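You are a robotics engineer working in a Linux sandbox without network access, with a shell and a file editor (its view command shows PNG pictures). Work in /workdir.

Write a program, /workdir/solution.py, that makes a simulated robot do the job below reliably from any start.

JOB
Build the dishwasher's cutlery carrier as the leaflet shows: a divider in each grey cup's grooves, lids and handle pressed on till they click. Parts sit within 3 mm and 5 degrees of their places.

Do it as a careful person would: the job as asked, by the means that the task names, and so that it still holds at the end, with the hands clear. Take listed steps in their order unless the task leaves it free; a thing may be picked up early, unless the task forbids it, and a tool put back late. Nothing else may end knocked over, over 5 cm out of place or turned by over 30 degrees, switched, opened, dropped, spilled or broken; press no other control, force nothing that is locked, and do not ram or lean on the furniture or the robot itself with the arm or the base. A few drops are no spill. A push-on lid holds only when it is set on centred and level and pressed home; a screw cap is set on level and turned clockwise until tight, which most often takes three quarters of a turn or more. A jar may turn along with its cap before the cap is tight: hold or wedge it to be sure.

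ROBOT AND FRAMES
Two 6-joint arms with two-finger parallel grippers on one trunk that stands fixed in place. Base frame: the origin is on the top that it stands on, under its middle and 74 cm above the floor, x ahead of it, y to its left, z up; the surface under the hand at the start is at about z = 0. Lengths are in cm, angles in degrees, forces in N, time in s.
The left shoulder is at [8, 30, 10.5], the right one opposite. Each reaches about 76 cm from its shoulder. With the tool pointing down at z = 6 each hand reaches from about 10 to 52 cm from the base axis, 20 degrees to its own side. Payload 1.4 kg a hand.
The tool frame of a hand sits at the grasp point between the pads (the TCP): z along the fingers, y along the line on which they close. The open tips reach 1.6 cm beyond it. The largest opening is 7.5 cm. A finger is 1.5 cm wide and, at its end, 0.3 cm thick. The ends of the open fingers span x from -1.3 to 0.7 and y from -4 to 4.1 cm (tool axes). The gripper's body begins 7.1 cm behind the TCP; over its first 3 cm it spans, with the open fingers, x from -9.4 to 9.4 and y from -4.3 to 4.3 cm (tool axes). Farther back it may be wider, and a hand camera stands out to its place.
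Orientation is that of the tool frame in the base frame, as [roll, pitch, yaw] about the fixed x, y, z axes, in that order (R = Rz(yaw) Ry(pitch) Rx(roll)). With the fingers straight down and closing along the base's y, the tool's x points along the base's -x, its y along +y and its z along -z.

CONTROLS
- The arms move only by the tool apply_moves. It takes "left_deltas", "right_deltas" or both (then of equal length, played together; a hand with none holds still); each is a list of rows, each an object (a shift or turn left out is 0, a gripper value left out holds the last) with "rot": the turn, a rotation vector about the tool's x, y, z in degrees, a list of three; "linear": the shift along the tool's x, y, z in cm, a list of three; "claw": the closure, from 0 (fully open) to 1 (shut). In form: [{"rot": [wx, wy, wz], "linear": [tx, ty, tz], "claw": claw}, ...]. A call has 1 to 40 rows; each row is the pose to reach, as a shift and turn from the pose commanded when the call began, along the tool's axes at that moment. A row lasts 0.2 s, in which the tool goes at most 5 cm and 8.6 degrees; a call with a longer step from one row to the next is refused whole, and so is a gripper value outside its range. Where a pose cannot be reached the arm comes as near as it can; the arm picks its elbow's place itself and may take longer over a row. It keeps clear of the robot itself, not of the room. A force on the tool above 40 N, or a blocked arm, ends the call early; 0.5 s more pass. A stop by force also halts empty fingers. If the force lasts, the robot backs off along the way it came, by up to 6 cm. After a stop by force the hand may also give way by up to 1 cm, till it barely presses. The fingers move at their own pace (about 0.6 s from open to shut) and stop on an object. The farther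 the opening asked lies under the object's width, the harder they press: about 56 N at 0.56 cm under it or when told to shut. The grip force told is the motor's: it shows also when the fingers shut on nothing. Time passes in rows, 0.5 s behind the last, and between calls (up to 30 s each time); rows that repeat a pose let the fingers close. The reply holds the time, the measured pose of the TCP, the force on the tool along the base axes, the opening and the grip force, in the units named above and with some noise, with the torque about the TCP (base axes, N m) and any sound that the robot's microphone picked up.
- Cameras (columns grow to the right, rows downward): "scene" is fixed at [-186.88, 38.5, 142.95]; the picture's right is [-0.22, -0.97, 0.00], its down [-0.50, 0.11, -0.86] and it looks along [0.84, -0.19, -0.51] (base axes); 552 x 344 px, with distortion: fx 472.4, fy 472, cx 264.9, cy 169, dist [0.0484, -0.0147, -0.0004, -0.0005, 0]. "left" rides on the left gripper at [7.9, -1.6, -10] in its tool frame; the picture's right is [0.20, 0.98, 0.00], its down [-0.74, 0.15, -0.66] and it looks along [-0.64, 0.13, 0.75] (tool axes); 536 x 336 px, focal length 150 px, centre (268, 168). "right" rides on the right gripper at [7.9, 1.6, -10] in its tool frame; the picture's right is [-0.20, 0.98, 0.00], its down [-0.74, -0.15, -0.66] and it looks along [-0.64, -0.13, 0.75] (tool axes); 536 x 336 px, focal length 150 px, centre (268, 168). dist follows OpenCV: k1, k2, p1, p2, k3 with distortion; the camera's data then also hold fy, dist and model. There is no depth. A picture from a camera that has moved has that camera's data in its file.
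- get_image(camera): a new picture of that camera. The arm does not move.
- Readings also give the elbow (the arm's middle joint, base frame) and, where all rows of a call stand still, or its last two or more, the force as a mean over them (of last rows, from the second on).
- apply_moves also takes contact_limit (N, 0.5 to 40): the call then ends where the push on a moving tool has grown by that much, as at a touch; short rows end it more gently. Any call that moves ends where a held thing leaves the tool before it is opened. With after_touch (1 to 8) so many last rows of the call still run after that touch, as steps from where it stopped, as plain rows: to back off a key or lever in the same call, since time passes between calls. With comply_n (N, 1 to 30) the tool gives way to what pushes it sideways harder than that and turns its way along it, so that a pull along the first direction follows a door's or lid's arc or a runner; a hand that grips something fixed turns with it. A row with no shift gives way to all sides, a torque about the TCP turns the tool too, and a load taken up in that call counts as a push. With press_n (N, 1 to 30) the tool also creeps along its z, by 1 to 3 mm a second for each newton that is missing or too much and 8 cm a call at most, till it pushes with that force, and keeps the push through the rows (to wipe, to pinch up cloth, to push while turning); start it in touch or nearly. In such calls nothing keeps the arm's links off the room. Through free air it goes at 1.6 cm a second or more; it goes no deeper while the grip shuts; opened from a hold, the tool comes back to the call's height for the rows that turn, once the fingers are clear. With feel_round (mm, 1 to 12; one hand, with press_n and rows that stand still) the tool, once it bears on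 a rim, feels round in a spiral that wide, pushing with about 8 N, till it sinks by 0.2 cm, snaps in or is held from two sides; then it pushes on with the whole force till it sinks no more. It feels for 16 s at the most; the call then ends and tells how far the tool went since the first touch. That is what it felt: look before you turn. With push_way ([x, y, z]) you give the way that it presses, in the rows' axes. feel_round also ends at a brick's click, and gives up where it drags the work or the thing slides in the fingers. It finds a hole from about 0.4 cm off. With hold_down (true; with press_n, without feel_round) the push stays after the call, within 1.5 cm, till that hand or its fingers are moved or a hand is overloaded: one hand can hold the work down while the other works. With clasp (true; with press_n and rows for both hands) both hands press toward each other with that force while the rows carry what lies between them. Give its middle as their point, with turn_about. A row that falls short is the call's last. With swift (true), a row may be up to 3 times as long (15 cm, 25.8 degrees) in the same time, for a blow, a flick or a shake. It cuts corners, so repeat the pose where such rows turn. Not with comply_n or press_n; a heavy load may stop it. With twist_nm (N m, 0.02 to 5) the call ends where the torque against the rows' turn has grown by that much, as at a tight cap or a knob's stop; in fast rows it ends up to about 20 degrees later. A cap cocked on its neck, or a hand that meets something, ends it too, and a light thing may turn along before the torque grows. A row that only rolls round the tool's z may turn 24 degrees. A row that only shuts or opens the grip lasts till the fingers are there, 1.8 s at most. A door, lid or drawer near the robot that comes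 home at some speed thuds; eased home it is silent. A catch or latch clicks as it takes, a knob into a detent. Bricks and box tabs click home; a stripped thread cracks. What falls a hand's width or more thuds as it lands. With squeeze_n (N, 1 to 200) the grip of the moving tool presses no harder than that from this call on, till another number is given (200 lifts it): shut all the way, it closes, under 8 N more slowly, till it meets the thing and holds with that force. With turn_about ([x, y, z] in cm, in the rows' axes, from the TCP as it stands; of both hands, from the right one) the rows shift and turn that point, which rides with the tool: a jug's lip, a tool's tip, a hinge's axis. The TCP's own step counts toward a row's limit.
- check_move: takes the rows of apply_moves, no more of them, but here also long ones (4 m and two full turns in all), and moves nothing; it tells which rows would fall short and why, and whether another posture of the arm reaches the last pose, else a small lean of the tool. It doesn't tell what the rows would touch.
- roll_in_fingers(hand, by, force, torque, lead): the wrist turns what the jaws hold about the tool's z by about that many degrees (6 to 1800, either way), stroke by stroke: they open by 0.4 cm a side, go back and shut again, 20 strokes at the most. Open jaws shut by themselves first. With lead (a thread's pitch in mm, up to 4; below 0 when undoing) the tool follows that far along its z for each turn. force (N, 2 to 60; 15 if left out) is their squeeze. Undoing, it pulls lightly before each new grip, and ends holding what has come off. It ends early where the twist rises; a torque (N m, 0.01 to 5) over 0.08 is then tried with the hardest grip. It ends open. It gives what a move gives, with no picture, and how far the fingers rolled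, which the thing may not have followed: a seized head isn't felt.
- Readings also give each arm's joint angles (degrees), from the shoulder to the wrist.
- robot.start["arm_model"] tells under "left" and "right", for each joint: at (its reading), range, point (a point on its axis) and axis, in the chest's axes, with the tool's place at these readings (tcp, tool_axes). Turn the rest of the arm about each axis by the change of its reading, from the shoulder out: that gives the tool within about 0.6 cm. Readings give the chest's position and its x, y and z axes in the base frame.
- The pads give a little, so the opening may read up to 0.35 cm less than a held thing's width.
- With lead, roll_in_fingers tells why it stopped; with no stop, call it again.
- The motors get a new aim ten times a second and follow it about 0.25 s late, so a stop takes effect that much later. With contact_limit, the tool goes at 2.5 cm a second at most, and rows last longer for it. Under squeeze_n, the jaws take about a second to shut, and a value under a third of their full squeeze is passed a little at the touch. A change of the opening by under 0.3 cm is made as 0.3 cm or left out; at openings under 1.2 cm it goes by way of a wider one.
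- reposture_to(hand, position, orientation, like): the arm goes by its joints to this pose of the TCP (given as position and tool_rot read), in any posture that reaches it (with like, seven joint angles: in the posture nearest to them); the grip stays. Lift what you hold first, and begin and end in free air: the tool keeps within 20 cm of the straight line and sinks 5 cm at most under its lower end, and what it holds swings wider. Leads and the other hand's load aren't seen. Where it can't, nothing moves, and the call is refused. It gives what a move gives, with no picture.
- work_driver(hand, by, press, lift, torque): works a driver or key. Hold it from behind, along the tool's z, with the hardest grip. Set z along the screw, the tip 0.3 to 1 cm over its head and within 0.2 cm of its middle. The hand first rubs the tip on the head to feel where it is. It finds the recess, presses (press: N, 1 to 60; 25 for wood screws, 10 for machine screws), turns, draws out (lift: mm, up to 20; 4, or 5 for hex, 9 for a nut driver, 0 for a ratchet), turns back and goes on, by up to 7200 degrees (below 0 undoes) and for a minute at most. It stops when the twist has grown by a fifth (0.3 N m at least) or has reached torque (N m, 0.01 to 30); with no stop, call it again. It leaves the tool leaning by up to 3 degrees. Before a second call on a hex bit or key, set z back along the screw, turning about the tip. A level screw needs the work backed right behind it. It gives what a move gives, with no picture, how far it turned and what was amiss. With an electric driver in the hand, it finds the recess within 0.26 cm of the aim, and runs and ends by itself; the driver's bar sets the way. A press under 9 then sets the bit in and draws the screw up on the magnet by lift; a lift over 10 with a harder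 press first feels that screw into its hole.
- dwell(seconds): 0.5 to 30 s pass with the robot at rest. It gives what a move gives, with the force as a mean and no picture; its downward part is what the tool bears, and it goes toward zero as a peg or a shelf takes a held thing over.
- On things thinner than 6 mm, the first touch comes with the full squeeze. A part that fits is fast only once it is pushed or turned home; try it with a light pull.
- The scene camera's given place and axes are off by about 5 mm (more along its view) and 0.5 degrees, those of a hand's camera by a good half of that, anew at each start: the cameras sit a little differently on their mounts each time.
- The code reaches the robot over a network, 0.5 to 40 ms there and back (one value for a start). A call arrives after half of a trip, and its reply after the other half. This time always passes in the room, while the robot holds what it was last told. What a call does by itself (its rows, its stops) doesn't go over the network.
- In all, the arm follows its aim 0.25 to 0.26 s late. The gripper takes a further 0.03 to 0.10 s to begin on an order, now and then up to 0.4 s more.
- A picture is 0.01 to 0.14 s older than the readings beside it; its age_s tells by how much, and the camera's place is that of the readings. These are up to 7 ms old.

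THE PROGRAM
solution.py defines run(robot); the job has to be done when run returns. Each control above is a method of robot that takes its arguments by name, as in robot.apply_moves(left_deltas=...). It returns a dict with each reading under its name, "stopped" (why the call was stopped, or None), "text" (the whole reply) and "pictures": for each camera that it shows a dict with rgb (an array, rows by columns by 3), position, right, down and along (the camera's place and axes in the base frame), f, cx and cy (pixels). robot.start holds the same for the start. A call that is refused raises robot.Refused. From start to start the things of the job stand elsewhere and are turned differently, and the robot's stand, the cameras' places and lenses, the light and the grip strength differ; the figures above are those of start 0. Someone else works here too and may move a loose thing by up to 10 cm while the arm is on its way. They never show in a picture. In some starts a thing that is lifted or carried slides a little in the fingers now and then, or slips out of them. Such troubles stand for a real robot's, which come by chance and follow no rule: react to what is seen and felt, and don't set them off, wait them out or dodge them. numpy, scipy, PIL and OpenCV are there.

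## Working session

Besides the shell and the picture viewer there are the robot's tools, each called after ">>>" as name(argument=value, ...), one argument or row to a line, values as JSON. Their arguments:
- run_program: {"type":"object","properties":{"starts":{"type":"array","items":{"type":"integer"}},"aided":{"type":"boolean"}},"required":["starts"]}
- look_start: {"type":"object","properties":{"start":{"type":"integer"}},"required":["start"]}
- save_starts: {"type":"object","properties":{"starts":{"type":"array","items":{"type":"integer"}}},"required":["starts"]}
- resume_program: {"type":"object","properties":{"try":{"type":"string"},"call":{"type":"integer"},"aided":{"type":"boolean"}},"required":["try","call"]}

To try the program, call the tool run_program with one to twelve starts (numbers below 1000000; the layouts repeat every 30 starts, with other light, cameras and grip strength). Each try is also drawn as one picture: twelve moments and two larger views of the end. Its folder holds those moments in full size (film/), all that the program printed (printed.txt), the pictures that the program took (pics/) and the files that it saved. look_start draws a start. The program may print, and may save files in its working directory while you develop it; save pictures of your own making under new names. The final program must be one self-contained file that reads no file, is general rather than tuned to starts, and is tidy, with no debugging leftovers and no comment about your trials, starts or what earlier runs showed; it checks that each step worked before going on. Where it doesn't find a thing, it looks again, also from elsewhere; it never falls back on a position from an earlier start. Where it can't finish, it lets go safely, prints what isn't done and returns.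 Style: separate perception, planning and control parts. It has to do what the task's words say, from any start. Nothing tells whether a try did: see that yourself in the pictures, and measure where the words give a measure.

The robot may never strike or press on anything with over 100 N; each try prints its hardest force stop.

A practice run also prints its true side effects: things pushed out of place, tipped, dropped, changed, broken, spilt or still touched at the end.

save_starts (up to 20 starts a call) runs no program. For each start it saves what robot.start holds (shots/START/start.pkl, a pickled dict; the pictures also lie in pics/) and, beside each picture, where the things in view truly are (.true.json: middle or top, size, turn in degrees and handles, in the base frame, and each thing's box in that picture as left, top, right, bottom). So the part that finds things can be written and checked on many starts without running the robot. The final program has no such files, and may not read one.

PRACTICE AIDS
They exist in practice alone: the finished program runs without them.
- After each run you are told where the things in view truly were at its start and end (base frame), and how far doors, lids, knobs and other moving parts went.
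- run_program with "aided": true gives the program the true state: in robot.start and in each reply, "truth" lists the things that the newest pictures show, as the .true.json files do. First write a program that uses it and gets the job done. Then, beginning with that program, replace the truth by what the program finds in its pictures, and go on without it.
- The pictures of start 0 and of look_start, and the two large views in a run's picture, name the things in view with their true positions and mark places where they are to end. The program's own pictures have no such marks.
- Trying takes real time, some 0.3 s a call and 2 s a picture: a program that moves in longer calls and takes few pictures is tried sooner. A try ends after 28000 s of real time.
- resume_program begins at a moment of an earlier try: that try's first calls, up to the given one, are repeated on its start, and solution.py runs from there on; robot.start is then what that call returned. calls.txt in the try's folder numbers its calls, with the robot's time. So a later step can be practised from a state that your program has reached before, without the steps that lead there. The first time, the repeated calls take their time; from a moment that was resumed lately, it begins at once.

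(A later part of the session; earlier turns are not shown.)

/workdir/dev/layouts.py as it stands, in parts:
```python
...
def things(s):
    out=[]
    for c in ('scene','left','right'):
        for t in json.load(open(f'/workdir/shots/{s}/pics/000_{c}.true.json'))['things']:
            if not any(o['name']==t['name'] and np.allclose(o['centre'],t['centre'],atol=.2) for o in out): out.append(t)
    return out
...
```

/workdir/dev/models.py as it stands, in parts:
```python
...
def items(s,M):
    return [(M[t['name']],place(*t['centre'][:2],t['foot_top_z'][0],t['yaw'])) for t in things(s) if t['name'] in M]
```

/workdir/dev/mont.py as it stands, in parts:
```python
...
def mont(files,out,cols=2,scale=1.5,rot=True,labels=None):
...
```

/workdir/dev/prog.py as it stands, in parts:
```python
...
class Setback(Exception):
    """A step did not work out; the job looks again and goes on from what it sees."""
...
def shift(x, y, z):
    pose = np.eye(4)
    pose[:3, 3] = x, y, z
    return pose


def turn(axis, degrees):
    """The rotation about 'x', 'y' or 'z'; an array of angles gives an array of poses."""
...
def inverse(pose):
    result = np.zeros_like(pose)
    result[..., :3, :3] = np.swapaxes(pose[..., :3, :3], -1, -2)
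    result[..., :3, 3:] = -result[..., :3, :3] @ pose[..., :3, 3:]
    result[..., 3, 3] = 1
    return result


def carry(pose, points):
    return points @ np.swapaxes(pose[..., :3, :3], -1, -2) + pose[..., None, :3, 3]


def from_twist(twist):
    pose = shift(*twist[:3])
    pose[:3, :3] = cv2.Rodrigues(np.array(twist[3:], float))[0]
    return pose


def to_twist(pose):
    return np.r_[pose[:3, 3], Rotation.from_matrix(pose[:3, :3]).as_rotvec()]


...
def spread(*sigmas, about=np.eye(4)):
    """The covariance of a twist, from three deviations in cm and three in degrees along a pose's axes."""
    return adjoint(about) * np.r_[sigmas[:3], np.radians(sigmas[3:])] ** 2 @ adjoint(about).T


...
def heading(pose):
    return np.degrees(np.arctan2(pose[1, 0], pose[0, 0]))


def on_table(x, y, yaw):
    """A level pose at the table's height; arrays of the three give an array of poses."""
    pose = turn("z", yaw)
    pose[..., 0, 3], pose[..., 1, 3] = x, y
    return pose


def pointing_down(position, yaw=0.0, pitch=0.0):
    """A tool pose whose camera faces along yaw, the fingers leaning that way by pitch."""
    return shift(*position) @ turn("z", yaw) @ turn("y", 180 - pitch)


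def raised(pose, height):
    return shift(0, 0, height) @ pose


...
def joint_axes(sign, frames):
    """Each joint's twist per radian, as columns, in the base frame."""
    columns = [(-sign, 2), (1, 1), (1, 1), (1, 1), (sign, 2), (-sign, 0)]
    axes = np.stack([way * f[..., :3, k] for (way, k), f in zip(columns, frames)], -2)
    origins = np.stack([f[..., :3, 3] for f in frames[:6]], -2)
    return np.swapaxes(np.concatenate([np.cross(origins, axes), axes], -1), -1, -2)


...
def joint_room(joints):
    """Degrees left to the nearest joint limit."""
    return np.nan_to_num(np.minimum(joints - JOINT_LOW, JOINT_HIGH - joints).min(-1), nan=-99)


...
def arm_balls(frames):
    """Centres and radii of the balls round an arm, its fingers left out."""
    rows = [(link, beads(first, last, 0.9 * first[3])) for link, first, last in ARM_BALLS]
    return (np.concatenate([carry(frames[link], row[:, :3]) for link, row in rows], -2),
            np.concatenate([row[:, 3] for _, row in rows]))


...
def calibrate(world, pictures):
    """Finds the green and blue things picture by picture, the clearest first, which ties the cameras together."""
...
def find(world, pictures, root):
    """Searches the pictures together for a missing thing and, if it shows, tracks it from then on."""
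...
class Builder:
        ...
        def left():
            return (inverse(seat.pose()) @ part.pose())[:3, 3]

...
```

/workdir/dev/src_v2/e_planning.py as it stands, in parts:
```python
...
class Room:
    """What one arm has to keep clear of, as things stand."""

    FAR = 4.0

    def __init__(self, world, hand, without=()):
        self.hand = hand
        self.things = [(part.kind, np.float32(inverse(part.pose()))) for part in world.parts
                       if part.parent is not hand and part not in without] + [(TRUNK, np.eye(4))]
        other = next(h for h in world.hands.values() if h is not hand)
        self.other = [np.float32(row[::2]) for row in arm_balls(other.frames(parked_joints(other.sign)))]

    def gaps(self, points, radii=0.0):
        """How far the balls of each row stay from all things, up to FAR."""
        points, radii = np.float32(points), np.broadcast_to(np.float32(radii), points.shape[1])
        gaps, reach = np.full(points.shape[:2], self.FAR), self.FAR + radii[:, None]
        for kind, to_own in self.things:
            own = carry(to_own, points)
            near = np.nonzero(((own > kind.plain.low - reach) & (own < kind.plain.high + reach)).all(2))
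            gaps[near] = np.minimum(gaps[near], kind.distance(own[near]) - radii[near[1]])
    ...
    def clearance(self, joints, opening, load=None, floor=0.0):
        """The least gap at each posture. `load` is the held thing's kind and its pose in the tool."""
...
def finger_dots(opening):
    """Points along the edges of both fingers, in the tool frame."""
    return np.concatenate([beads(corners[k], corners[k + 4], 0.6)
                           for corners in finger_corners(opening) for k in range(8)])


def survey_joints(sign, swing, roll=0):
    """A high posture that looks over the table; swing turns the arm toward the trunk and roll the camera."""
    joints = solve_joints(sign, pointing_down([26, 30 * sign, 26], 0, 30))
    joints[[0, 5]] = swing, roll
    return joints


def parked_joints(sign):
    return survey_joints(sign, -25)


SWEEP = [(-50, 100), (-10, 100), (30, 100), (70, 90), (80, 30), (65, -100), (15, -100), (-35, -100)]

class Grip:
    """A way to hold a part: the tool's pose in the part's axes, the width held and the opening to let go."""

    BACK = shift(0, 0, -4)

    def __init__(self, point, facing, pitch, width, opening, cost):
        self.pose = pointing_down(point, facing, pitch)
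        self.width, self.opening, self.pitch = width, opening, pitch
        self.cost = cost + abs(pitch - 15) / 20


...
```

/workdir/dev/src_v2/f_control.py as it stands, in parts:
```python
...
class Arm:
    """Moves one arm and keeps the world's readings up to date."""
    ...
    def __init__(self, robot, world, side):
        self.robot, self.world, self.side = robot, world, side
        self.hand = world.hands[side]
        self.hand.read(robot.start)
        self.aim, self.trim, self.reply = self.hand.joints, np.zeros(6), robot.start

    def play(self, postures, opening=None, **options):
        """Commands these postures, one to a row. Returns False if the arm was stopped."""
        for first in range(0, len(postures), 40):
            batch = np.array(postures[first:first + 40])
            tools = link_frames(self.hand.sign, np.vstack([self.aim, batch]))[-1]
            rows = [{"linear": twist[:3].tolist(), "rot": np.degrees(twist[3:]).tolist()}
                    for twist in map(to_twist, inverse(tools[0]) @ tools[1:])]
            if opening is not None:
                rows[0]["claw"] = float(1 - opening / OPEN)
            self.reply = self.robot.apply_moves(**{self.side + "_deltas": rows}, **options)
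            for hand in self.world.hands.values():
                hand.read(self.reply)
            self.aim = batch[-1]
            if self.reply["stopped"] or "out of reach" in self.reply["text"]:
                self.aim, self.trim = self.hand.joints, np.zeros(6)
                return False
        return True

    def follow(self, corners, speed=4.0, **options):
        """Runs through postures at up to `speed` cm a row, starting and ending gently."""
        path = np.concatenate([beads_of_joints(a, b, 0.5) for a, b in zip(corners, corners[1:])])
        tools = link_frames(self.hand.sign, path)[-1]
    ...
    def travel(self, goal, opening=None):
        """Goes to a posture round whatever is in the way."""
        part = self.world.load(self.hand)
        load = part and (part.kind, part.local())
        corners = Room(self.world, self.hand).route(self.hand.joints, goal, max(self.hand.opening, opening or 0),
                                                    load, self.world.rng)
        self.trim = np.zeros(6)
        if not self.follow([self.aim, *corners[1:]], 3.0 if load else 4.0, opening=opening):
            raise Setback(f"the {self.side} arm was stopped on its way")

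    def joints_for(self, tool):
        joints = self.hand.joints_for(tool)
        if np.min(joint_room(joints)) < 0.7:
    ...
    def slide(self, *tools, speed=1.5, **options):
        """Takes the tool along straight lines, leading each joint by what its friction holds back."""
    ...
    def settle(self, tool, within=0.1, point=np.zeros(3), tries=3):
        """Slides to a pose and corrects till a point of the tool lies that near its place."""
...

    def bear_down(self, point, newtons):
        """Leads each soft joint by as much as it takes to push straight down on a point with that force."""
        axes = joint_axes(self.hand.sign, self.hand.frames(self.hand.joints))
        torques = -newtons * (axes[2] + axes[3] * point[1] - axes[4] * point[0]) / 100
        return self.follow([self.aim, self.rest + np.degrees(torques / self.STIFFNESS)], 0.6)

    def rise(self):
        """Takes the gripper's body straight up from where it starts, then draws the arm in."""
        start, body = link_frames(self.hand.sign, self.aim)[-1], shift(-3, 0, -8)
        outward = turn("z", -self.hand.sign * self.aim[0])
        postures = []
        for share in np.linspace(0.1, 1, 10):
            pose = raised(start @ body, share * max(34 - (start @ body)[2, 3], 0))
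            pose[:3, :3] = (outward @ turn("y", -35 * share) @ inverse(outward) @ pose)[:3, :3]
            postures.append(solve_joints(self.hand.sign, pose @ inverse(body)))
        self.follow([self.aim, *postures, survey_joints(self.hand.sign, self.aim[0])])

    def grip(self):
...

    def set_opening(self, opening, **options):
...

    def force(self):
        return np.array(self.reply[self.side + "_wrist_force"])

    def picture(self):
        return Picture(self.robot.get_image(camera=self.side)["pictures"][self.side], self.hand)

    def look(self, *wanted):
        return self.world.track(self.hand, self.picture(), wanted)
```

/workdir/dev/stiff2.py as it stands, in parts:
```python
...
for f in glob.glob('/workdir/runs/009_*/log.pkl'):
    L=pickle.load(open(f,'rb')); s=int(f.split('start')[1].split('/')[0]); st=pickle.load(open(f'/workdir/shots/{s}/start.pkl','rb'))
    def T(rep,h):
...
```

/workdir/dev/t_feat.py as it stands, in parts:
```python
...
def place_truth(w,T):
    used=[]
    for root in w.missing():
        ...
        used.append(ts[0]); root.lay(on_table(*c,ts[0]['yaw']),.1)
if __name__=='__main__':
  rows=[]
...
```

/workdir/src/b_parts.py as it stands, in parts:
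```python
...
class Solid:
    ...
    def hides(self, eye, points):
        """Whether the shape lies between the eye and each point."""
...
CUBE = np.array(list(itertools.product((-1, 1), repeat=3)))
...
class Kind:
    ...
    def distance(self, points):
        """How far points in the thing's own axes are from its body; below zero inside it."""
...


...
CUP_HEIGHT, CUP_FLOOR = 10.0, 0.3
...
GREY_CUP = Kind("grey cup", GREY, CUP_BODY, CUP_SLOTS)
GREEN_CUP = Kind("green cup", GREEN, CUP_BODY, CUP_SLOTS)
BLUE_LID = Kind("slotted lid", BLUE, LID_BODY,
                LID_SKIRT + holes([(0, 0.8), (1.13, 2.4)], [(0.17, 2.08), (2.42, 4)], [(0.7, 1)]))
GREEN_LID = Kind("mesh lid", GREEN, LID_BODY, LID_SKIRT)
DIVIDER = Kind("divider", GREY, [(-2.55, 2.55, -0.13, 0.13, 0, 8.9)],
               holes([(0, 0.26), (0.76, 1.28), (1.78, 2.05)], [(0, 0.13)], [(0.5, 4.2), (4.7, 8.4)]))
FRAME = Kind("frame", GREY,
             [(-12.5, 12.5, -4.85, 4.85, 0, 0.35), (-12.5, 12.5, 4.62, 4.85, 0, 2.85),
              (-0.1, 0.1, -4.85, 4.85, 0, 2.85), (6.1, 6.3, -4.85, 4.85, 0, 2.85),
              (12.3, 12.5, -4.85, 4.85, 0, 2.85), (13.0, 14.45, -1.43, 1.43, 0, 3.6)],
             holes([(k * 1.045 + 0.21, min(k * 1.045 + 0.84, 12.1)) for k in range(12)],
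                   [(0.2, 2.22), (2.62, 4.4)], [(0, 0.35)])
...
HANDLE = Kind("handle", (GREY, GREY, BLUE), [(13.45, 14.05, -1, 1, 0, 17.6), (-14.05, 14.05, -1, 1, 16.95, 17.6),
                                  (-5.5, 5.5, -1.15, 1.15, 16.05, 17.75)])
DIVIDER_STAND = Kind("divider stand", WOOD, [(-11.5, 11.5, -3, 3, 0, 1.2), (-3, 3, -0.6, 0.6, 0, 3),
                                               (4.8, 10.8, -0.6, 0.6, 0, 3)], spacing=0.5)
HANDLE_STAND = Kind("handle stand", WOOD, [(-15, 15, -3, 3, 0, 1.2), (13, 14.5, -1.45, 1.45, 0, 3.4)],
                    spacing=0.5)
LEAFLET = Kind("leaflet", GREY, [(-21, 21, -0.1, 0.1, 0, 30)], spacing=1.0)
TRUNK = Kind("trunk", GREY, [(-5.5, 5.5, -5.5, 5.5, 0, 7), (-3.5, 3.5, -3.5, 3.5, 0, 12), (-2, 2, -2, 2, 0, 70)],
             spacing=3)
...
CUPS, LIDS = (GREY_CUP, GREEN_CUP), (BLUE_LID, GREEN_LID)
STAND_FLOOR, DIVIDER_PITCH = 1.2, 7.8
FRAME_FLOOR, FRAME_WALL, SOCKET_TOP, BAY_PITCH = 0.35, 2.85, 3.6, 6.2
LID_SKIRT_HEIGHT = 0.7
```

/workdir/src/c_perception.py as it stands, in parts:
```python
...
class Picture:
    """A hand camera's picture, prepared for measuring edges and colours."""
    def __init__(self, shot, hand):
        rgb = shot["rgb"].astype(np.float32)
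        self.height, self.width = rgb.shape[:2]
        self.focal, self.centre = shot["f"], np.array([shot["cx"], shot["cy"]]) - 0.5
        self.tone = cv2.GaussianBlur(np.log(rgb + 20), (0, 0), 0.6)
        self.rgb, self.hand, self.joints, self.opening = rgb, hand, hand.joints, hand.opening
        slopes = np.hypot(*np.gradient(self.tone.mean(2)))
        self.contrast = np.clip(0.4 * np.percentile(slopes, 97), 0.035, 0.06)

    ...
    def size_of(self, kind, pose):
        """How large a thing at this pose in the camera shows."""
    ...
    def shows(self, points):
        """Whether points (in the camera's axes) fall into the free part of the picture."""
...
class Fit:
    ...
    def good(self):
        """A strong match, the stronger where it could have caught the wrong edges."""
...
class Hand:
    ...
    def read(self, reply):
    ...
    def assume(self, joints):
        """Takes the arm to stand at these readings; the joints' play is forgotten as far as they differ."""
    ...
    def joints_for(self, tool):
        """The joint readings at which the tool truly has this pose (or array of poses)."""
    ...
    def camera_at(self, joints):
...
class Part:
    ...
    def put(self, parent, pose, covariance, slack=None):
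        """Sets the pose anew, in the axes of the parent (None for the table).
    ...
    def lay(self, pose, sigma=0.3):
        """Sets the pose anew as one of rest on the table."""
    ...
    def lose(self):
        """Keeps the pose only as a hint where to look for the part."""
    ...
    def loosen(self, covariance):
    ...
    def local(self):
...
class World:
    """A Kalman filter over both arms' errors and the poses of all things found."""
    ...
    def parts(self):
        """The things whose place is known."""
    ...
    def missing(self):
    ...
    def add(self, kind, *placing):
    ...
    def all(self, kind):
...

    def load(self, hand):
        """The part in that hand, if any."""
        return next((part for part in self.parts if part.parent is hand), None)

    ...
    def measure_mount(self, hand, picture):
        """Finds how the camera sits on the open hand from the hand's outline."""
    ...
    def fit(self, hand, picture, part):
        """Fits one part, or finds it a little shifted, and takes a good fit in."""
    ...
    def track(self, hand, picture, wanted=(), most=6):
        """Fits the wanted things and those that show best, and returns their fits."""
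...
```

```bash
cd /workdir && sed -i 's/np.clip(0.4 \* np.percentile/np.clip(0.2 * np.percentile/' src/c_perception.py && python3 - <<'E'
def sub(p,a,b,n=1):
    s=open(p).read(); assert a in s,(p,a); open(p,'w').write(s.replace(a,b) if n==0 else s.replace(a,b,n))
p='src/e_planning.py'
sub(p,'''    """What one arm has to keep clear of, as things stand."""

    FAR = 4.0

    def __init__(self, world, hand, without=()):
        self.hand = hand
        self.things = [(part.kind, np.float32(inverse(part.pose()))) for part in world.parts
                       if part.parent is not hand and part not in without] + [(TRUNK, np.eye(4))]
        other = next(h for h in world.hands.values() if h is not hand)
        self.other = [np.float32(row[::2]) for row in arm_balls(other.frames(parked_joints(other.sign)))]
''','''    """What one arm has to keep clear of, with the other one parked or where it is."""

    FAR = 4.0

    def __init__(self, world, hand, without=(), other_parked=False):
        self.hand, other = hand, world.other(hand)
        self.things = [(part.kind, np.float32(inverse(part.pose()))) for part in world.parts
                       if part.parent is not hand and part not in without] + [(TRUNK, np.eye(4))]
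        frames = other.frames(parked_joints(other.sign) if other_parked else other.joints)
        self.other = [np.float32(row[::2]) for row in arm_balls(frames)]
''')
s=open(p).read()
s=s[:s.index('class Grip:')]+'''def side_views(world, picture, seat):
    """Postures from which the picture's camera sees a seat's mouth best from across its length."""
    hand, (x, y) = picture.hand, Entry.figures(seat.kind)[0]
    targets = carry(seat.pose(), np.array(list(itertools.product((x, -x), (y + 0.4, -y - 0.4),
                                                                 seat.depth + np.array([0.3, 3])))))
    postures = world.rng.uniform([-40, -30, 30, -30, 35, -112], [110, 70, 150, 80, 145, 112], (20000, 6))
    cameras = hand.camera_at(postures)
    rays = targets - cameras[:, None, :3, 3]
    merits = (picture.shows(carry(inverse(cameras), targets)) * np.linalg.norm(np.cross(rays, seat.pose()[:3, 0]), axis=2)
              / np.linalg.norm(rays, axis=2) ** 2)
    room, chosen = Room(world, hand), np.argsort(-merits.sum(1))[:1500]
    chosen = chosen[room.clearance(postures[chosen], hand.opening, floor=3) > 3][:150]
    for k in chosen:
        for kind, to_own in room.things:
            merits[k] *= ~kind.plain.hides(carry(to_own, cameras[k, None, :3, 3])[0], carry(to_own, targets))
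    ends = merits[chosen].reshape(len(chosen), 2, -1).sum(2)
    return postures[chosen[np.argsort(-np.sqrt(ends).sum(1))]]


class Grip:
    """A way to hold a part: the tool's pose in the part's axes, the width held and the opening to let go."""

    BACK = shift(0, 0, -4)

    def __init__(self, pose, width, opening, cost=0.0):
        self.pose, self.width, self.opening, self.cost = pose, width, opening, cost


@functools.cache
def grips_of(kind):
    """All grips on a part that leave the fingers clear of the rest of it."""
    if kind in CUPS:
        ways = [((side * 2.75, y, 9.3), 90, 0.3, 2.6, 0) for side in (1, -1) for y in (-2, 2)]
        ways += [((0, side * 4.35, 9.3), 0, 0.3, 2.6, 0.3) for side in (1, -1)]
    elif kind in LIDS:
        ways = [((0, 0, 2.8), 0, 1.15, 3.2, 0), ((0, 0, 2.8), 90, 3.0, 5.2, 0.8)]
    elif kind is DIVIDER:
        ways = [((0, 0, 8.7), 0, 0.27, 2.2, 0)]
    elif kind is HANDLE:
        ways = [((x, 0, 17.0), 0, 2.35, 5.0, abs(x) / 3) for x in (-3.5, 0, 3.5)]
    else:
        ways = [((x, 0, 2.9), 90, 0.2, 2.6, abs(x) / 10) for x in (-6.2, 0, 6.2)]
    grips = [Grip(pointing_down(point, facing + about, pitch), width, opening, cost + abs(pitch - 15) / 20)
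             for point, facing, width, opening, cost in ways
             for about in (0, 180) for pitch in (-20, -10, 0, 10, 17, 24, 30, 36, 43, 50)]
    return [grip for grip in grips if kind.distance(carry(grip.pose, finger_dots(grip.opening))).min() > 0.1]


class Place:
    """Where a part is taken or left, and the poses by which it gets there."""

    def __init__(self, pose, way=(), entry=None):
        self.pose, self.way, self.entry = pose, list(way) or [raised(pose, 3)], entry


class Entry:
    """How a part goes into its seat: leaning, it dips in with one corner, is drawn to the walls and set upright."""

    def __init__(self, seat, corner, flip):
        self.seat, self.corner, self.flip = seat, np.array(corner), turn("z", flip)
        self.half, self.leans, self.dip, self.back, self.over = self.figures(seat.kind)
        self.tip, self.offset = shift(*self.corner * self.half, 0), np.zeros(2)

    @staticmethod
    def figures(kind):
        """Half the entering size, the leans, the dip, and the corner's offsets before and after it is drawn."""
        if kind in CUPS:
            return (2.9, 4.5), (8, 5), 0.5, (-0.25, -0.35), (0.3, 0.25)
        if kind in LIDS:
            return (2.55, 4.15), (7, 4.5), 0.4, (-0.35, -0.35), (0.25, 0.25)
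        if kind is DIVIDER:
            return (2.55, 0), (12, 0), 0.55, (-0.6, 0), (0.35, 0)
        return (13.75, 1.0), (0, 16), 0.45, (0, -0.4), (0, 0.5)

    def probe(self, distance):
        """Aims that far to one side, in the direction in which no leaning helps."""
        self.offset = distance * np.equal(self.leans, 0)

    def pose(self, height, toward=(0, 0), leaning=(0, 0)):
        """The part's pose with its leading corner that high over its final place."""
        about_y, about_x = self.corner * self.leans * leaning
        at_tip = shift(*self.corner * toward + self.offset, height) @ turn("y", about_y) @ turn("x", -about_x)
        return self.seat.pose() @ self.tip @ at_tip @ inverse(self.tip) @ self.flip

    def approach(self):
        """Poses that lead to the waiting one; the handle comes in from the side, astride the cups."""
        aside = [self.pose(self.seat.depth + 2, (0, 8 * self.corner[0]), (1, 1))]
        return aside * (self.seat.kind is HANDLE) + [self.waiting()]

    def waiting(self):
        return self.pose(self.seat.depth + 1.5, (0.7 * (self.seat.kind in CUPS), 0), (1, 1))

    def poised(self):
        return self.pose(self.seat.depth + 0.35, self.back, (1, 1))

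    def dipping(self):
        low, drawn = self.seat.depth - self.dip, (self.back[0], self.over[1])
        return [self.pose(low, self.back, (1, 1)), self.pose(low, drawn, (1, 1)), self.pose(low, drawn, (1, 0)),
                self.pose(low, (self.over[0], 0), (1, 0)), self.pose(low, (self.over[0], 0)), self.pose(low - 0.3)]

    def levels(self):
        """The heights at which to check that the part goes on sinking."""
        depth = self.seat.depth
        return [depth - self.dip - 0.3] + [depth - 1.9] * (depth > 3) + [-0.2] * (depth > 1)

    def height(self, pose):
        """How far the highest corner of a part at this pose is above its final place."""
        return carry(inverse(self.seat.pose()) @ pose, CUBE * [*self.half, 0])[:, 2].max()

    def place(self):
        return Place(self.pose(0), self.approach() + [self.poised(), self.pose(self.seat.depth)], self)


class Seat:
    """A place in the carrier or a stand: what goes there, into which part, how deep, and with how much play."""

    def __init__(self, kind, holder, local, depth, play):
        self.kind, self.holder, self.local, self.depth, self.play = kind, holder, local, depth, play
        self.part = None

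    def pose(self):
        return self.holder.pose() @ self.local

    def places(self):
        both = Entry.figures(self.kind)[1][1] > 0
        return [Entry(self, (x, y), flip).place() for x in (1, -1) for y in (1, -1)[:1 + both] for flip in (0, 180)]


class Step:
    """One hand takes a part with a grip and leaves it at a place."""

    def __init__(self, part=None, hand=None, grip=None, place=None, cost=np.inf):
        self.part, self.hand, self.grip, self.place, self.cost = part, hand, grip, place, cost


class Mover:
    """Finds the best way to bring one part somewhere, setting it down in between if need be."""

    RELAY_COST = 2.0

    def __init__(self, world, part, along=()):
        self.part, self.grips = part, grips_of(part.kind)
        self.held = isinstance(part.parent, Hand)
        if self.held:
            self.grips = self.grips + [Grip(inverse(part.local()), part.parent.grip.width, part.parent.grip.opening)]
        self.options = [(hand, grip) for hand in world.hands.values() for grip in self.grips]
        self.grip_costs = np.array([grip.cost for _, grip in self.options])
        self.rooms = {hand: Room(world, hand, [part, *along], other_parked=True) for hand in world.hands.values()}
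        self.room = next(iter(self.rooms.values()))

    def postures(self, place):
        """The joints for every hand and grip: at the place, drawn back from it and on the way to it."""
        grips = np.array([grip.pose for grip in self.grips])[:, None]
        tools = np.concatenate([place.pose @ grips, place.pose @ grips @ Grip.BACK, place.way @ grips], 1)
        return np.concatenate([hand.joints_for(tools) for hand in self.rooms])

    def reach_costs(self, place):
        joints = self.postures(place)
        room = joint_room(joints).min(1)
        return np.where(room > 3 - self.held, 8 / np.maximum(room, 1) + np.abs(joints[:, 0, 4] - 90) / 40, np.inf)

    def costs(self, place, wanted=True):
        """What speaks against each of the wanted hands and grips at a place."""
        costs, joints = np.where(wanted, self.reach_costs(place), np.inf), self.postures(place)
        for (hand, opening), group in itertools.groupby(np.nonzero(costs < np.inf)[0],
                                                        lambda k: (self.options[k][0], self.options[k][1].opening)):
            index = list(group)
            gaps = self.rooms[hand].clearance(joints[index].reshape(-1, 6), opening).reshape(len(index), -1).min(1)
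            costs[index] += np.where(gaps > 0.2, 0.4 / np.maximum(gaps, 0.1), np.inf)
        return costs

    def fits(self, place):
        """Whether the part itself finds room on its way to an entry."""
        return self.room.gaps(carry(np.array(place.way[:-1]), self.part.kind.dots)).min() > 0.05

    @functools.cached_property
    def taking(self):
        if self.held:
            return np.array([0 if option == (self.part.parent, self.grips[-1]) else np.inf for option in self.options])
        return self.costs(Place(self.part.pose())) + self.grip_costs

    def direct(self, goals):
        steps = [Step(self.part, *self.options[costs.argmin()], goal, costs.min()) for goal in goals
                 for costs in [self.taking + self.costs(goal, self.taking < np.inf)]]
        return cheapest(steps)

    def spots(self, count=7):
        """Free places on the table in front of the robot, the roomiest first, each turned in many ways."""
        grid = np.array(list(itertools.product(range(16, 42, 2), range(-24, 15, 2), [1.0])))
        ring = carry(turn("z", np.arange(0, 360, 20)), np.array([[3.0, 0, 0], [5.5, 0, 0]])).reshape(-1, 3)
        merits = self.room.gaps(grid[:, None] + ring)
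        merits = np.where(merits > 0.6, merits - np.abs(grid[:, 0] - 28) / 15, -np.inf)
        spots = []
        while len(spots) < count and merits.max() > -np.inf:
            spots.append(grid[np.argmax(merits)])
            merits[np.linalg.norm(grid - spots[-1], axis=1) < 6] = -np.inf
        return [Place(on_table(*spot[:2], yaw)) for spot in spots for yaw in range(0, 360, 30)]

    def relayed(self, goals):
        """The first step of the best way over a spot on the table."""
        leaving = np.min([self.costs(goal) for goal in goals], 0) + self.grip_costs
        spots = self.spots()
        wanted = np.minimum(self.taking, leaving) < np.inf
        table = np.array([self.reach_costs(spot) for spot in spots])
        checked = set()
        while len(spots):
            totals = (table + self.taking).min(1) + (table + leaving).min(1) + self.RELAY_COST
            best = np.argmin(totals)
            if best in checked or totals[best] == np.inf:
                return Step(self.part, *self.options[np.argmin(table[best] + self.taking)], spots[best], totals[best])
            table[best] = self.costs(spots[best], wanted)
            checked.add(best)
        return Step()


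def cheapest(steps):
    return min(steps, key=lambda step: step.cost, default=Step())


def choose_step(world, parts, seat):
    """The best next step toward getting one of the parts into the seat."""
    movers = [Mover(world, part) for part in parts]
    goals = list(filter(movers[0].fits, seat.places()))
    step = cheapest([mover.direct(goals) for mover in movers])
    if step.cost > 5 and goals and seat.kind in CUPS + LIDS:
        return cheapest([step] + [mover.relayed(goals) for mover in movers])
    return step


def awkwardness(x, y, yaw):
    """How far the carrier stands from where the arms reach it best from above."""
    return np.hypot(x - 22, 0.7 * (y + 10)) + np.maximum(np.abs(yaw % 180 - 76) - 10, 0) / 4


def choose_haul(world, frame):
    """The best way to draw the carrier across the table to a handier place, by one of its parts."""
    members, start = frame.members(), np.r_[frame.pose()[:2, 3], heading(frame.pose())]
    goals = np.mgrid[18:33:2, -28:-3:2, 56:110:10].reshape(3, -1).T.astype(float)
    goals[:, 2] = start[2] + (goals[:, 2] - start[2] + 90) % 180 - 90
    efforts = awkwardness(*goals.T) + np.linalg.norm((goals - start) * [1, 1, 0.25], axis=1) / 10
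    dots = np.concatenate([carry(inverse(frame.pose()) @ part.pose(), part.kind.dots[::3]) for part in members])
    movers = [(Mover(world, part).taking, Mover(world, part, members)) for part in members if part.kind is not DIVIDER]
    room = movers[0][1].room
    for goal in goals[np.argsort(efforts)[:np.sum(efforts < awkwardness(*start) - 1.5)]]:
        path = on_table(*np.linspace(start, goal, 9).T)
        gaps = room.gaps(carry(path, dots))
        if np.any(gaps < np.minimum(gaps[0] - 0.1 + np.arange(9) / 4, 1.2)):
            continue
        steps = []
        for taking, mover in movers:
            way = path[1:] @ inverse(frame.pose()) @ mover.part.pose()
            costs = taking + mover.costs(Place(way[-1], way), taking < np.inf)
            steps.append(Step(mover.part, *mover.options[costs.argmin()], Place(way[-1], way), costs.min()))
        if cheapest(steps).cost < 8:
            return cheapest(steps)
    return Step()


'''
open(p,'w').write(s)
p='src/c_perception.py'
sub(p,'''    def load(self, hand):''','''    def other(self, hand):
        return next(other for other in self.hands.values() if other is not hand)

    def load(self, hand):''')
p='src/f_control.py'
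sub(p,'''        self.aim, self.trim, self.reply = self.hand.joints, np.zeros(6), robot.start
''','''        self.aim, self.trim = self.hand.joints, np.zeros(6)
        self.clicks, self.latest = 0, None

    def listen(self, reply):
        self.clicks += reply["text"].count("snap")
        return reply
''')
sub(p,'''            self.reply = self.robot.apply_moves(**{self.side + "_deltas": rows}, **options)
            for hand in self.world.hands.values():
                hand.read(self.reply)
            self.aim = batch[-1]
            if self.reply["stopped"] or "out of reach" in self.reply["text"]:
                self.aim, self.trim = self.hand.joints, np.zeros(6)
                return False
        return True
''','''            reply = self.listen(self.robot.apply_moves(**{self.side + "_deltas": rows}, **options))
            for hand in self.world.hands.values():
                hand.read(reply)
            stopped = reply["stopped"] or "out of reach" in reply["text"]
            self.aim, self.trim = (self.hand.joints, np.zeros(6)) if stopped else (batch[-1], self.trim)
            self.check_load()
            if stopped:
                return False
        return True

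    def check_load(self):
        part = self.world.load(self.hand)
        if part and not self.holds(self.hand.grip):
            part.lose()
            raise Setback(f"the {part.kind.name} slipped out of the fingers")

    def holds(self, grip):
        return max(grip.width - 0.4, 0.1) < self.hand.opening < grip.width + 0.3
''')
sub(p,'''            raise Setback(f"the {self.side} arm was stopped on its way")
''','''            raise Setback(f"the {self.side} arm was stopped on its way")
        if not load and np.abs(self.aim - self.hand.joints).max() > 1.0:
            self.aim = self.hand.joints
''')
s=open(p).read()
a=s.index('    def bear_down'); b=s.index('    def rise')
s=s[:a]+'''    def press(self, point, done):
        """Pushes straight down on a point, harder and harder till done() or the arm's limit.

        Each soft joint is led by as much as it takes to bring up the force.
        """
        rest = self.hand.joints + self.trim
        axes = joint_axes(self.hand.sign, self.hand.frames(self.hand.joints))
        per_newton = -np.degrees((axes[2] + axes[3] * point[1] - axes[4] * point[0]) / 100 / self.STIFFNESS)
        for newtons in (10, 18, 24, 29, 34, 39):
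            if done() or not self.follow([self.aim, rest + newtons * per_newton], 0.6):
                break
        self.follow([self.aim, rest], 1.0)
        return done()

'''+s[b:]
a=s.index('    def force(self)')
s=s[:a]+'''    def picture(self):
        shot = self.listen(self.robot.get_image(camera=self.side))["pictures"][self.side]
        self.latest = Picture(shot, self.hand)
        return self.latest

    def look(self, *wanted):
        return self.world.track(self.hand, self.picture(), wanted)


'''
open(p,'w').write(s)
E
cat > src/g_job.py <<'E'
# ======================================================================================
# The job
# ======================================================================================

class Builder:
    """Works through the leaflet, checking each step and looking again when one fails."""

    EASY = 4.5

    def __init__(self, robot):
        self.world = world = World()
        self.arms = {hand: Arm(robot, world, side) for side, hand in world.hands.items()}
        self.frame, self.seats, self.racks = world.add(FRAME), [], {}
        for kind in [GREEN_CUP, GREEN_LID] + [BLUE_LID] * 3:
            world.add(kind)
        for kind, stand, xs in ((DIVIDER, DIVIDER_STAND, (-DIVIDER_PITCH, 0, DIVIDER_PITCH)), (HANDLE, HANDLE_STAND, (0,))):
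            holder = world.add(stand)
            for x in xs:
                rack = Seat(kind, holder, shift(x, 0, STAND_FLOOR), stand.plain.high[2] - STAND_FLOOR,
                            spread(0.1, 0.07, 0.02, 1, 0.2, 0.5))
                self.racks[world.add(kind, holder, rack.local, rack.play)] = rack
        for kind in [LEAFLET] + [GREY_CUP] * 3:
            world.add(kind)

    def note(self, *words):
        pass

    # Looking

    def survey(self):
        """Sweeps both cameras over the table and finds what is on it."""
        pictures = []
        for arm in self.arms.values():
            arm.rise()
        for hand, arm in self.arms.items():
            for count, view in enumerate(SWEEP):
                arm.follow([arm.aim, survey_joints(hand.sign, *view)])
                pictures.append(arm.picture())
                if count < 3:
                    self.world.measure_mount(hand, pictures[-1])
            arm.follow([arm.aim, parked_joints(hand.sign)])
        calibrate(self.world, pictures)
        for root in self.world.missing():
            find(self.world, pictures, root)

    def seek(self, root):
        """Looks for a missing thing from fresh viewpoints, first from those that show where it last was."""
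        def shown(view):
            hand, joints = view
            return self.arms[hand].latest.size_of(root.kind, inverse(hand.camera_at(joints)) @ root.pose())

        views = [(hand, survey_joints(hand.sign, *view + self.world.rng.uniform(-12, 3, 2)))
                 for hand in self.arms if not self.world.load(hand) for view in SWEEP]
        views.sort(key=shown, reverse=True)
        pictures = []
        for batch in (views[:4], views[4:9], views[9:]):
            for hand, joints in sorted(batch, key=lambda view: (view[0].sign, view[1][5] > 0, view[1][0])):
                arm = self.use(hand)
                arm.travel(joints)
                arm.look()
                pictures.append(arm.latest)
            if batch and find(self.world, pictures, root):
                return
        raise Setback(f"cannot find the {root.kind.name}")

    def confirm(self, arms, *parts):
        """Looks at parts; a thing on the table that no camera shows where it should be counts as lost."""
        fits = [item for arm in arms for item in arm.look(*parts).items()]
        for root in {part.root() for part in parts}:
            own = [fit for part, fit in fits if part.root() is root]
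            if root.parent is None and not any(fit.good() for fit in own) and sum(fit.size for fit in own) > 40:
                root.lose()
                raise Setback(f"the {root.kind.name} is not where it was")

    def watcher(self, arm, seat):
        """Brings the other arm's camera round to watch the seat, if there is room for it."""
        other = self.arms[self.world.other(arm.hand)]
        for joints in side_views(self.world, other.picture(), seat)[:4]:
            with contextlib.suppress(Setback):
                other.travel(joints)
                return [other]
        return []

    # Handling

    def use(self, hand):
        """The arm of that hand, the other one having made way."""
        self.park(self.world.other(hand))
        return self.arms[hand]

    def park(self, hand):
        if np.abs(hand.joints - parked_joints(hand.sign)).max() > 5:
            self.arms[hand].travel(parked_joints(hand.sign))

    def pinch(self, arm, part, grip):
        arm.travel(arm.joints_for(part.pose() @ grip.pose @ Grip.BACK), grip.opening)
        self.confirm([arm], part)
        arm.slide(part.pose() @ grip.pose @ shift(0, 0, -2.6))
        try:
            self.confirm([arm], part)
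            arm.settle(part.pose() @ grip.pose, 0.2)
            arm.grip()
            self.note("width", arm.hand.opening)
            if not arm.holds(grip):
                part.root().lose()
                raise Setback(f"missed the {part.kind.name}")
        except Setback:
            self.withdraw(arm, grip)
            raise
        arm.hand.grip = grip

    def withdraw(self, arm, grip):
        arm.set_opening(grip.opening)
        arm.slide(arm.hand.pose() @ Grip.BACK)

    def take(self, arm, part, grip):
        hand = arm.hand
        self.pinch(arm, part, grip)
        off = to_twist(inverse(hand.pose()) @ part.pose() @ grip.pose) * [1, 0, 1, 0, 1, 0]
        part.put(hand, from_twist(off) @ inverse(grip.pose), spread(0.12, 0.04, 0.12, 0.4, 0.6, 0.4, about=grip.pose),
                 spread(0.2, 0.01, 0.4, 0.1, 4, 0.1, about=grip.pose))
        arm.slide(raised(hand.pose(), 3))
        arm.look(part)

    def set_down(self, arm, part, pose):
        arm.travel(arm.joints_for(raised(pose, 3) @ inverse(part.local())))
        arm.look(part)
        arm.slide(raised(pose, -0.1) @ inverse(part.local()), speed=1.0)
        part.lay(pose)

    def enter(self, arm, cameras, part, entry):
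        """One attempt to bring the part from its waiting pose to the bottom of the seat."""
        def tool(pose):
            return pose @ inverse(part.local())

        tip, holder = (part.local() @ entry.flip @ entry.tip)[:3, 3], entry.seat.holder
        arm.settle(tool(entry.poised()), 0.25, tip, 2)
        self.confirm(cameras, part, holder)
        arm.settle(tool(entry.poised()), 0.12, tip)
        arm.slide(*map(tool, entry.dipping()), speed=0.4)
        for count, level in enumerate(entry.levels()):
            if count:
                arm.slide(tool(entry.pose(level)), speed=0.4 if level > 0 else 1.0, contact_limit=12)
            for camera in cameras:
                camera.look(part, holder)
            self.note("level", level, entry.height(part.pose()), to_twist(inverse(entry.seat.pose() @ entry.flip) @ part.pose()) * [1, 1, 1, 57, 57, 57])
            if entry.height(part.pose()) > max(level + 0.45, 0.6 if count else 0):
                return False
        return True

    def insert(self, arm, part, entry):
        """Seats the held part, trying anew a little to either side if it meets a rim."""
        def tool(pose):
            return pose @ inverse(part.local())

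        seat, cameras, clicks = entry.seat, [arm], arm.clicks
        needed = CLICKS.get(part.kind, 0) * (seat in self.seats)
        arm.travel(arm.joints_for(tool(entry.approach()[0])))
        if len(entry.approach()) > 1:
            arm.look(part, seat.holder)
            arm.slide(tool(entry.waiting()))
        for attempt, offset in enumerate((0, 0, 0.22, -0.22, 0.44, -0.44)):
            if attempt == (part.kind is not HANDLE):
                cameras += self.watcher(arm, seat)
            entry.probe(offset)
            self.confirm(cameras, part, seat.holder)
            if self.enter(arm, cameras, part, entry) and (
                    not needed or arm.press(seat.pose()[:3, 3], lambda: arm.clicks >= clicks + needed)):
                part.put(seat.holder, seat.local, seat.play)
                seat.part = part
                return
            self.note("attempt failed")
            arm.slide(tool(entry.pose(seat.depth + 0.5)), tool(entry.waiting()))
            seat.holder.root().loosen(seat.holder.root().slack / 4)
        raise Setback(f"the {part.kind.name} does not go in")

    def carry_out(self, step):
        arm, part, place = self.use(step.hand), step.part, step.place
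        self.note(part.kind.name, step.hand.side, "cost", step.cost, place.entry.corner if place.entry else place.pose[:2, 3])
        if part.parent is not step.hand:
            self.take(arm, part, step.grip)
        if place.entry:
            self.insert(arm, part, place.entry)
        else:
            self.set_down(arm, part, place.pose)
        self.withdraw(arm, step.grip)
        self.confirm([arm], part)

    def haul(self, step):
        """Draws the carrier across the table by one of its parts."""
        arm, part = self.use(step.hand), step.part
        self.note("haul", part.kind.name, step.hand.side, step.cost, step.place.pose[:2, 3])
        self.pinch(arm, part, step.grip)
        to_tool, to_frame = (inverse(part.pose()) @ pose for pose in (arm.hand.pose(), self.frame.pose()))
        try:
            arm.slide(*[raised(pose, 0.15) @ to_tool for pose in step.place.way], speed=0.8, contact_limit=15)
        finally:
            pose = arm.hand.pose() @ inverse(to_tool) @ to_frame
            self.frame.lay(on_table(*pose[:2, 3], heading(pose)), 0.4)
            self.withdraw(arm, step.grip)
        self.confirm([arm], part, self.frame)

    # The leaflet's order

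    def next_seat(self):
        """The first empty seat."""
        if not self.seats:
            way = np.sign(self.frame.pose()[1, 0])
            self.seats = [Seat(kind, self.frame, shift(way * BAY_PITCH * bay, 0, FRAME_FLOOR), FRAME_WALL - FRAME_FLOOR,
                               spread(0.06, 0.07, 0.02, 0.1, 0.1, 0.6))
                          for kind, bay in ((GREY_CUP, 1.5), (GREY_CUP, 0.5), (GREY_CUP, -0.5), (GREEN_CUP, -1.5))]
        cups = [seat.part for seat in self.seats[:4]]
        if len(self.seats) == 4 and all(cups):
            snug = spread(0.03, 0.03, 0.02, 0.2, 0.2, 0.4)
            self.seats += [Seat(DIVIDER, cup, shift(0, 0, CUP_FLOOR), CUP_HEIGHT - CUP_FLOOR, snug) for cup in cups[:3]]
            self.seats += [Seat(kind, cup, shift(0, 0, CUP_HEIGHT - LID_SKIRT_HEIGHT), LID_SKIRT_HEIGHT, snug)
                           for cup, kind in zip(cups, [BLUE_LID] * 3 + [GREEN_LID])]
            self.seats += [Seat(HANDLE, self.frame, shift(0, 0, FRAME_FLOOR), SOCKET_TOP - FRAME_FLOOR,
                                spread(0.08, 0.08, 0.03, 1.5, 0.1, 0.3))]
        return next((seat for seat in self.seats if seat.part is None), None)

    def advance(self):
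        """Does the next thing that the job needs. Returns False once nothing is left."""
        if not self.frame.found:
            self.seek(self.frame)
        seat = self.next_seat()
        if seat is None:
            return False
        spare = [part for part in self.world.stock
                 if part.kind is seat.kind and all(part is not other.part for other in self.seats)]
        held = [part for part in spare if part.parent in self.arms]
        for part in held or spare:
            if not part.root().found:
                self.seek(part.root())
        step = choose_step(self.world, held or spare, seat)
        haul = choose_haul(self.world, self.frame) if step.cost > self.EASY and not held and seat.kind not in CUPS + LIDS else Step()
        if haul.part:
            self.haul(haul)
        elif step.cost < np.inf:
            self.carry_out(step)
        else:
            raise Setback(f"no way to seat a {seat.kind.name}")
        return True
E
cat >> src/b_parts.py <<'E'
E
sed -i 's/^LID_SKIRT_HEIGHT = 0.7$/LID_SKIRT_HEIGHT = 0.7\nCLICKS = {BLUE_LID: 1, GREEN_LID: 1, HANDLE: 1}/' src/b_parts.py; tail -5 src/b_parts.py
cat > dev/t_plan.py <<'E'
from t_feat import *
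def seeded(s):
    class R: start=pickle.load(open(f'/workdir/shots/{s}/start.pkl','rb'))
    b=Builder(R); T=things(s); place_truth(b.world,T)
    for t in T:
        if 'leaflet' in t['name']: b.world.missing()[0].lay(on_table(*t['centre'][:2],t['yaw']%180)@shift(0,9.6,0)@turn('x',30))
    for h in b.arms: h.assume(parked_joints(h.sign))
    return b
if __name__=='__main__':
 for s in eval(sys.argv[1]):
    b=seeded(s); txt=['']; t0=time.time()
    def pitch(g): return np.degrees(np.arccos(-g.pose[2,2]))*np.sign(-g.pose[2,0]*-1)
    def carry_out(m):
        if m.place.entry:
            seat=m.place.entry.seat; txt[0]+=' %s'%f'{m.hand.side[0]}{pitch(m.grip):+.0f}/{m.cost:.1f}'.ljust(9); m.part.put(seat.holder,seat.local,seat.play); seat.part=m.part
        else: txt[0]+=f' ({m.hand.side[0]}>{m.place.pose[0,3]:.0f},{m.place.pose[1,3]:.0f})'; m.part.lay(m.place.pose)
    def haul(m):
        p=m.place.pose@inverse(m.part.pose())@b.frame.pose(); o=b.frame.pose(); txt[0]+=f' [{m.hand.side[0]}{m.cost:.0f} {o[0,3]:.0f},{o[1,3]:.0f},{heading(o)%180:.0f}>{p[0,3]:.0f},{p[1,3]:.0f},{heading(p)%180:.0f}]'; b.frame.lay(p)
    def seek(root): root.lay(on_table(30,25,0)); txt[0]+=' ?'
    b.carry_out,b.haul,b.seek=carry_out,haul,seek
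    for n in range(25):
        try:
            if not b.advance(): break
        except Setback as e:
            seat=b.next_seat(); p=[p for p in b.world.stock if p.kind is seat.kind and all(p is not o.part for o in b.seats)][0]
            p.put(seat.holder,seat.local,seat.play); seat.part=p; txt[0]+=' --------'
    print('%2d'%s,txt[0],'%.0fs'%(time.time()-t0),flush=True)
E
python3 dev/build.py; cd dev; (timeout 570 python3 t_plan.py "range(0,15)" > /tmp/a.txt 2>&1 & timeout 570 python3 t_plan.py "range(15,30)" > /tmp/b.txt 2>&1; wait); cat /tmp/a.txt /tmp/b.txt
```

```text
FRAME_FLOOR, FRAME_WALL, SOCKET_TOP, BAY_PITCH = 0.35, 2.85, 3.6, 6.2
LID_SKIRT_HEIGHT = 0.7
CLICKS = {BLUE_LID: 1, GREEN_LID: 1, HANDLE: 1}


 0  l-17/1.6  r-17/1.8  r-36/3.5  l-36/3.0  r-24/2.0  r-17/2.1  r-17/2.5  r-17/1.9  r-17/2.0  r-17/2.4  l-30/2.6  r-30/2.9  4s
 1  l-17/1.1  l-17/1.7  l-17/3.1  l-30/2.5  -------- r-43/5.9  r-17/2.7  r-17/2.9  r-17/2.9  r-17/3.4  l-30/4.0  r-30/4.4  8s
 2  l-17/1.9  l-30/2.5  (l>16,6) r-17/1.4  (l>16,10) r-17/1.4  r-24/2.0  r-17/2.2  r-17/2.9  r-17/2.1  r-17/2.2  r-17/2.4  r-17/2.9  r-30/3.3  6s
 3  r-17/1.6  r-17/2.6  l-36/3.9  (l>16,10) r-17/2.4  r-17/2.1  r-24/2.4  [r2 18,-16,86>22,-10,86] r-17/2.5  r-17/1.9  r-17/2.1  (r>36,-22) r-17/1.8  l-30/2.7  r-30/2.8  7s
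 4  l-17/1.8  l-17/2.3  r-30/2.7  l-30/2.1  r-24/2.1  r-24/2.2  r-17/2.6  l-17/1.6  l-17/1.8  r-17/2.1  l-17/2.0  r-30/3.2  3s
 5  l-17/1.5  r-17/1.8  l-24/2.7  r-36/3.9  r-24/1.9  r-17/2.0  r-17/2.4  r-17/1.8  r-17/2.1  r-17/2.3  l-30/2.9  r-24/2.6  3s
 6  l-17/1.5  r-17/1.8  l-30/3.2  r-24/4.1  r-17/2.1  r-17/2.3  r-17/3.5  r-17/2.1  r-17/2.2  r-17/2.6  l-30/2.9  r-30/3.5  3s
 7  r-17/1.6  r-17/2.7  (l>20,4) r-10/1.8  r-10/2.5  r-17/2.7  [l2 21,-20,92>22,-10,86] r-17/2.4  r-24/3.0  r-17/1.9  r-17/2.1  r-17/2.3  r-17/2.7  r-30/3.9  5s
 8  r-17/1.6  r-17/2.2  r-10/2.5  (r>22,2) r-10/1.7  r-17/2.6  [r2 22,-22,87>22,-10,86] r-17/2.4  r-17/2.8  r-17/2.0  r-17/2.1  r-17/2.3  r-17/2.7  r-30/3.1  4s
 9  r-17/1.6  l-24/2.8  r-30/3.1  (l>16,4) r-10/1.8  r-17/2.5  r-17/3.2  [r2 21,-15,90>22,-10,86] r-17/3.9  r-17/1.9  r-17/2.1  r-17/3.9  r-17/2.9  r-30/3.0  4s
10  r-10/1.9  r-10/2.8  (r>22,2) r-17/1.2  r-17/1.7  [r2 23,-32,85>22,-10,86] r-17/2.3  r-17/2.4  r-17/2.7  r-17/2.1  r-17/2.2  r-17/2.4  r-17/2.9  r-43/4.6  4s
11  l-17/1.6  l-17/2.2  l-43/4.4  r-24/3.6  r-24/2.3  r-17/2.4  r-24/2.7  r-17/1.9  r-17/2.0  r-17/2.2  r-17/2.5  r-24/2.6  3s
12  r-17/1.4  r-17/1.6  r-17/1.8  r-17/1.4  [r2 29,-30,89>22,-10,86] r-24/2.4  r-17/2.4  r-17/2.9  r-17/2.1  r-17/2.1  r-17/2.4  r-17/2.5  r-36/3.7  3s
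13  l-17/1.7  l-24/1.9  l-17/3.5  l-30/2.2  r-24/2.2  r-24/2.3  r-24/2.6  l-17/1.6  r-17/2.0  r-17/2.5  l-24/1.7  r-30/2.8  3s
14  l-17/1.3  l-17/2.5  r-24/3.5  l-36/4.4  r-24/1.8  r-17/1.8  r-17/2.1  r-17/1.9  r-17/2.0  r-17/2.2  r-17/2.6  r-30/2.6  3s
15  r-17/1.6  r-17/2.3  l-36/3.6  r-30/2.6  r-24/2.2  r-17/2.5  [r1 26,-15,90>22,-10,86] r-17/2.4  r-17/1.8  r-17/2.0  r-17/3.7  r-24/3.4  r-30/2.8  4s
16  l-17/1.5  r-24/2.6  r-30/2.7  l-36/4.3  r-17/1.9  r-17/2.1  [l2 16,-8,98>20,-10,86] r-10/4.3  r-17/1.9  r-17/2.0  l-24/2.6  l-30/2.5  r-30/2.8  4s
17  l-17/1.5  r-24/2.2  r-36/3.7  (l>28,6) r-17/1.3  r-17/2.4  r-24/3.3  [r1 23,-14,100>22,-10,86] r-17/3.8  l-17/2.0  r-17/2.1  r-17/2.3  r-17/2.8  r-24/2.7  5s
18  l-17/1.4  l-17/1.8  r-17/2.2  l-24/3.0  r-30/2.7  r-24/2.7  r-17/3.0  l-17/2.1  r-17/2.2  r-17/2.5  l-24/2.5  r-30/2.9  4s
19  r-17/1.8  r-30/3.1  (l>16,-4) r-17/1.5  r-17/1.5  r-17/2.4  [r2 24,-23,82>22,-16,86] r-17/2.5  r-36/6.0  r-17/2.0  r-17/2.3  r-17/2.9  r-17/3.8  r-30/4.4  6s
20  r-17/1.5  l-17/2.5  r-50/4.6  l-36/3.0  r-24/1.7  r-17/1.8  r-10/3.8  r-17/1.8  r-10/4.4  (l>22,14) l-17/1.8  r-17/2.6  r-30/2.5  5s
21  r-17/1.6  r-17/2.4  (l>30,0) r-17/1.1  r-24/2.5  [r2 26,-22,100>22,-10,86] r-17/2.2  r-17/2.3  r-17/2.6  r-17/2.0  r-17/2.2  l-24/2.4  l-30/2.2  r-30/3.2  5s
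22  r-17/1.5  r-17/1.6  r-17/4.4  r-17/1.3  [r2 23,-31,81>22,-10,76] r-24/2.2  r-17/2.2  r-17/2.6  r-17/1.9  r-17/2.0  r-17/2.2  r-17/2.6  r-36/3.2  4s
23  l-17/1.5  l-17/2.1  r-30/3.1  l-30/3.4  r-24/2.4  r-24/2.5  r-17/3.4  l-17/1.7  l-17/2.2  r-17/2.4  l-24/2.3  r-30/3.0  3s
24  r-17/1.2  r-17/1.3  r-17/2.9  r-17/2.1  [r2 26,-30,90>22,-10,86] r-17/2.3  r-17/2.4  r-17/2.7  r-17/2.0  r-17/2.1  r-17/2.3  l-30/2.7  r-50/6.4  4s
25  r-17/1.7  r-17/2.0  (l>16,2) r-17/1.2  r-30/2.6  r-17/2.8  [r1 26,-20,90>22,-10,86] r-17/2.5  r-17/3.1  r-17/2.0  r-17/2.1  r-17/2.3  l-30/2.7  r-30/3.3  4s
26  r-17/1.5  r-17/1.5  (r>22,2) r-17/1.2  r-17/1.5  [r2 24,-29,97>22,-10,86] r-17/2.2  r-17/2.3  r-17/2.8  r-17/1.9  r-17/2.2  r-17/2.3  r-17/2.8  r-36/3.6  4s
27  r-17/1.3  r-30/3.0  (l>18,4) r-17/1.4  r-17/2.2  r-17/2.5  [l2 22,-20,95>22,-10,86] r-17/2.4  r-17/3.6  r-17/1.9  r-17/2.1  r-17/2.3  r-17/3.0  r-30/3.2  4s
28  r-17/1.6  r-17/2.5  r-36/3.5  r-17/1.5  r-17/2.7  [r2 24,-20,98>22,-10,86] r-17/2.2  r-17/2.7  r-17/2.1  r-17/2.1  r-17/2.3  r-17/2.7  r-30/3.3  3s
29  l-17/1.4  r-17/1.4  (l>20,6) r-17/1.1  r-24/2.3  r-17/2.6  [r2 23,-19,101>22,-10,86] r-17/2.3  r-17/3.5  r-17/1.5  r-17/1.8  r-17/2.3  l-30/2.7  r-30/3.0  4s
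```

```bash
cd /workdir/dev; cat > /tmp/top.py <<'E'
import sys; sys.path.insert(0,'/workdir/dev')
from t_plan import *
def top(w,S=6):
    im=np.full((75*S,120*S,3),255,np.uint8); f=lambda p:np.int32(np.c_[(45-p[:,1])*S,(68-p[:,0])*S])
    for p in w.parts:
        for box in carry(p.pose(),p.kind.boxes): cv2.polylines(im,[cv2.convexHull(f(box))],True,[(40,100,160),(90,90,90),(0,160,0),(255,0,0)][p.kind.box_hues.max()],1)
    for y in (30,0,-30): cv2.circle(im,tuple(f(np.array([[6.*(y!=0),y]]))[0].tolist()),5*S,(0,0,0),2)
    return im
if __name__=='__main__': mont([top(seeded(s).world) for s in eval(sys.argv[1])],'/workdir/dev/m.png',2,1,rot=False,labels=[str(s) for s in eval(sys.argv[1])])
E
cp /tmp/top.py /workdir/dev/top.py; python3 top.py "[1,19,24,16]"
```

```text
(no output)
```

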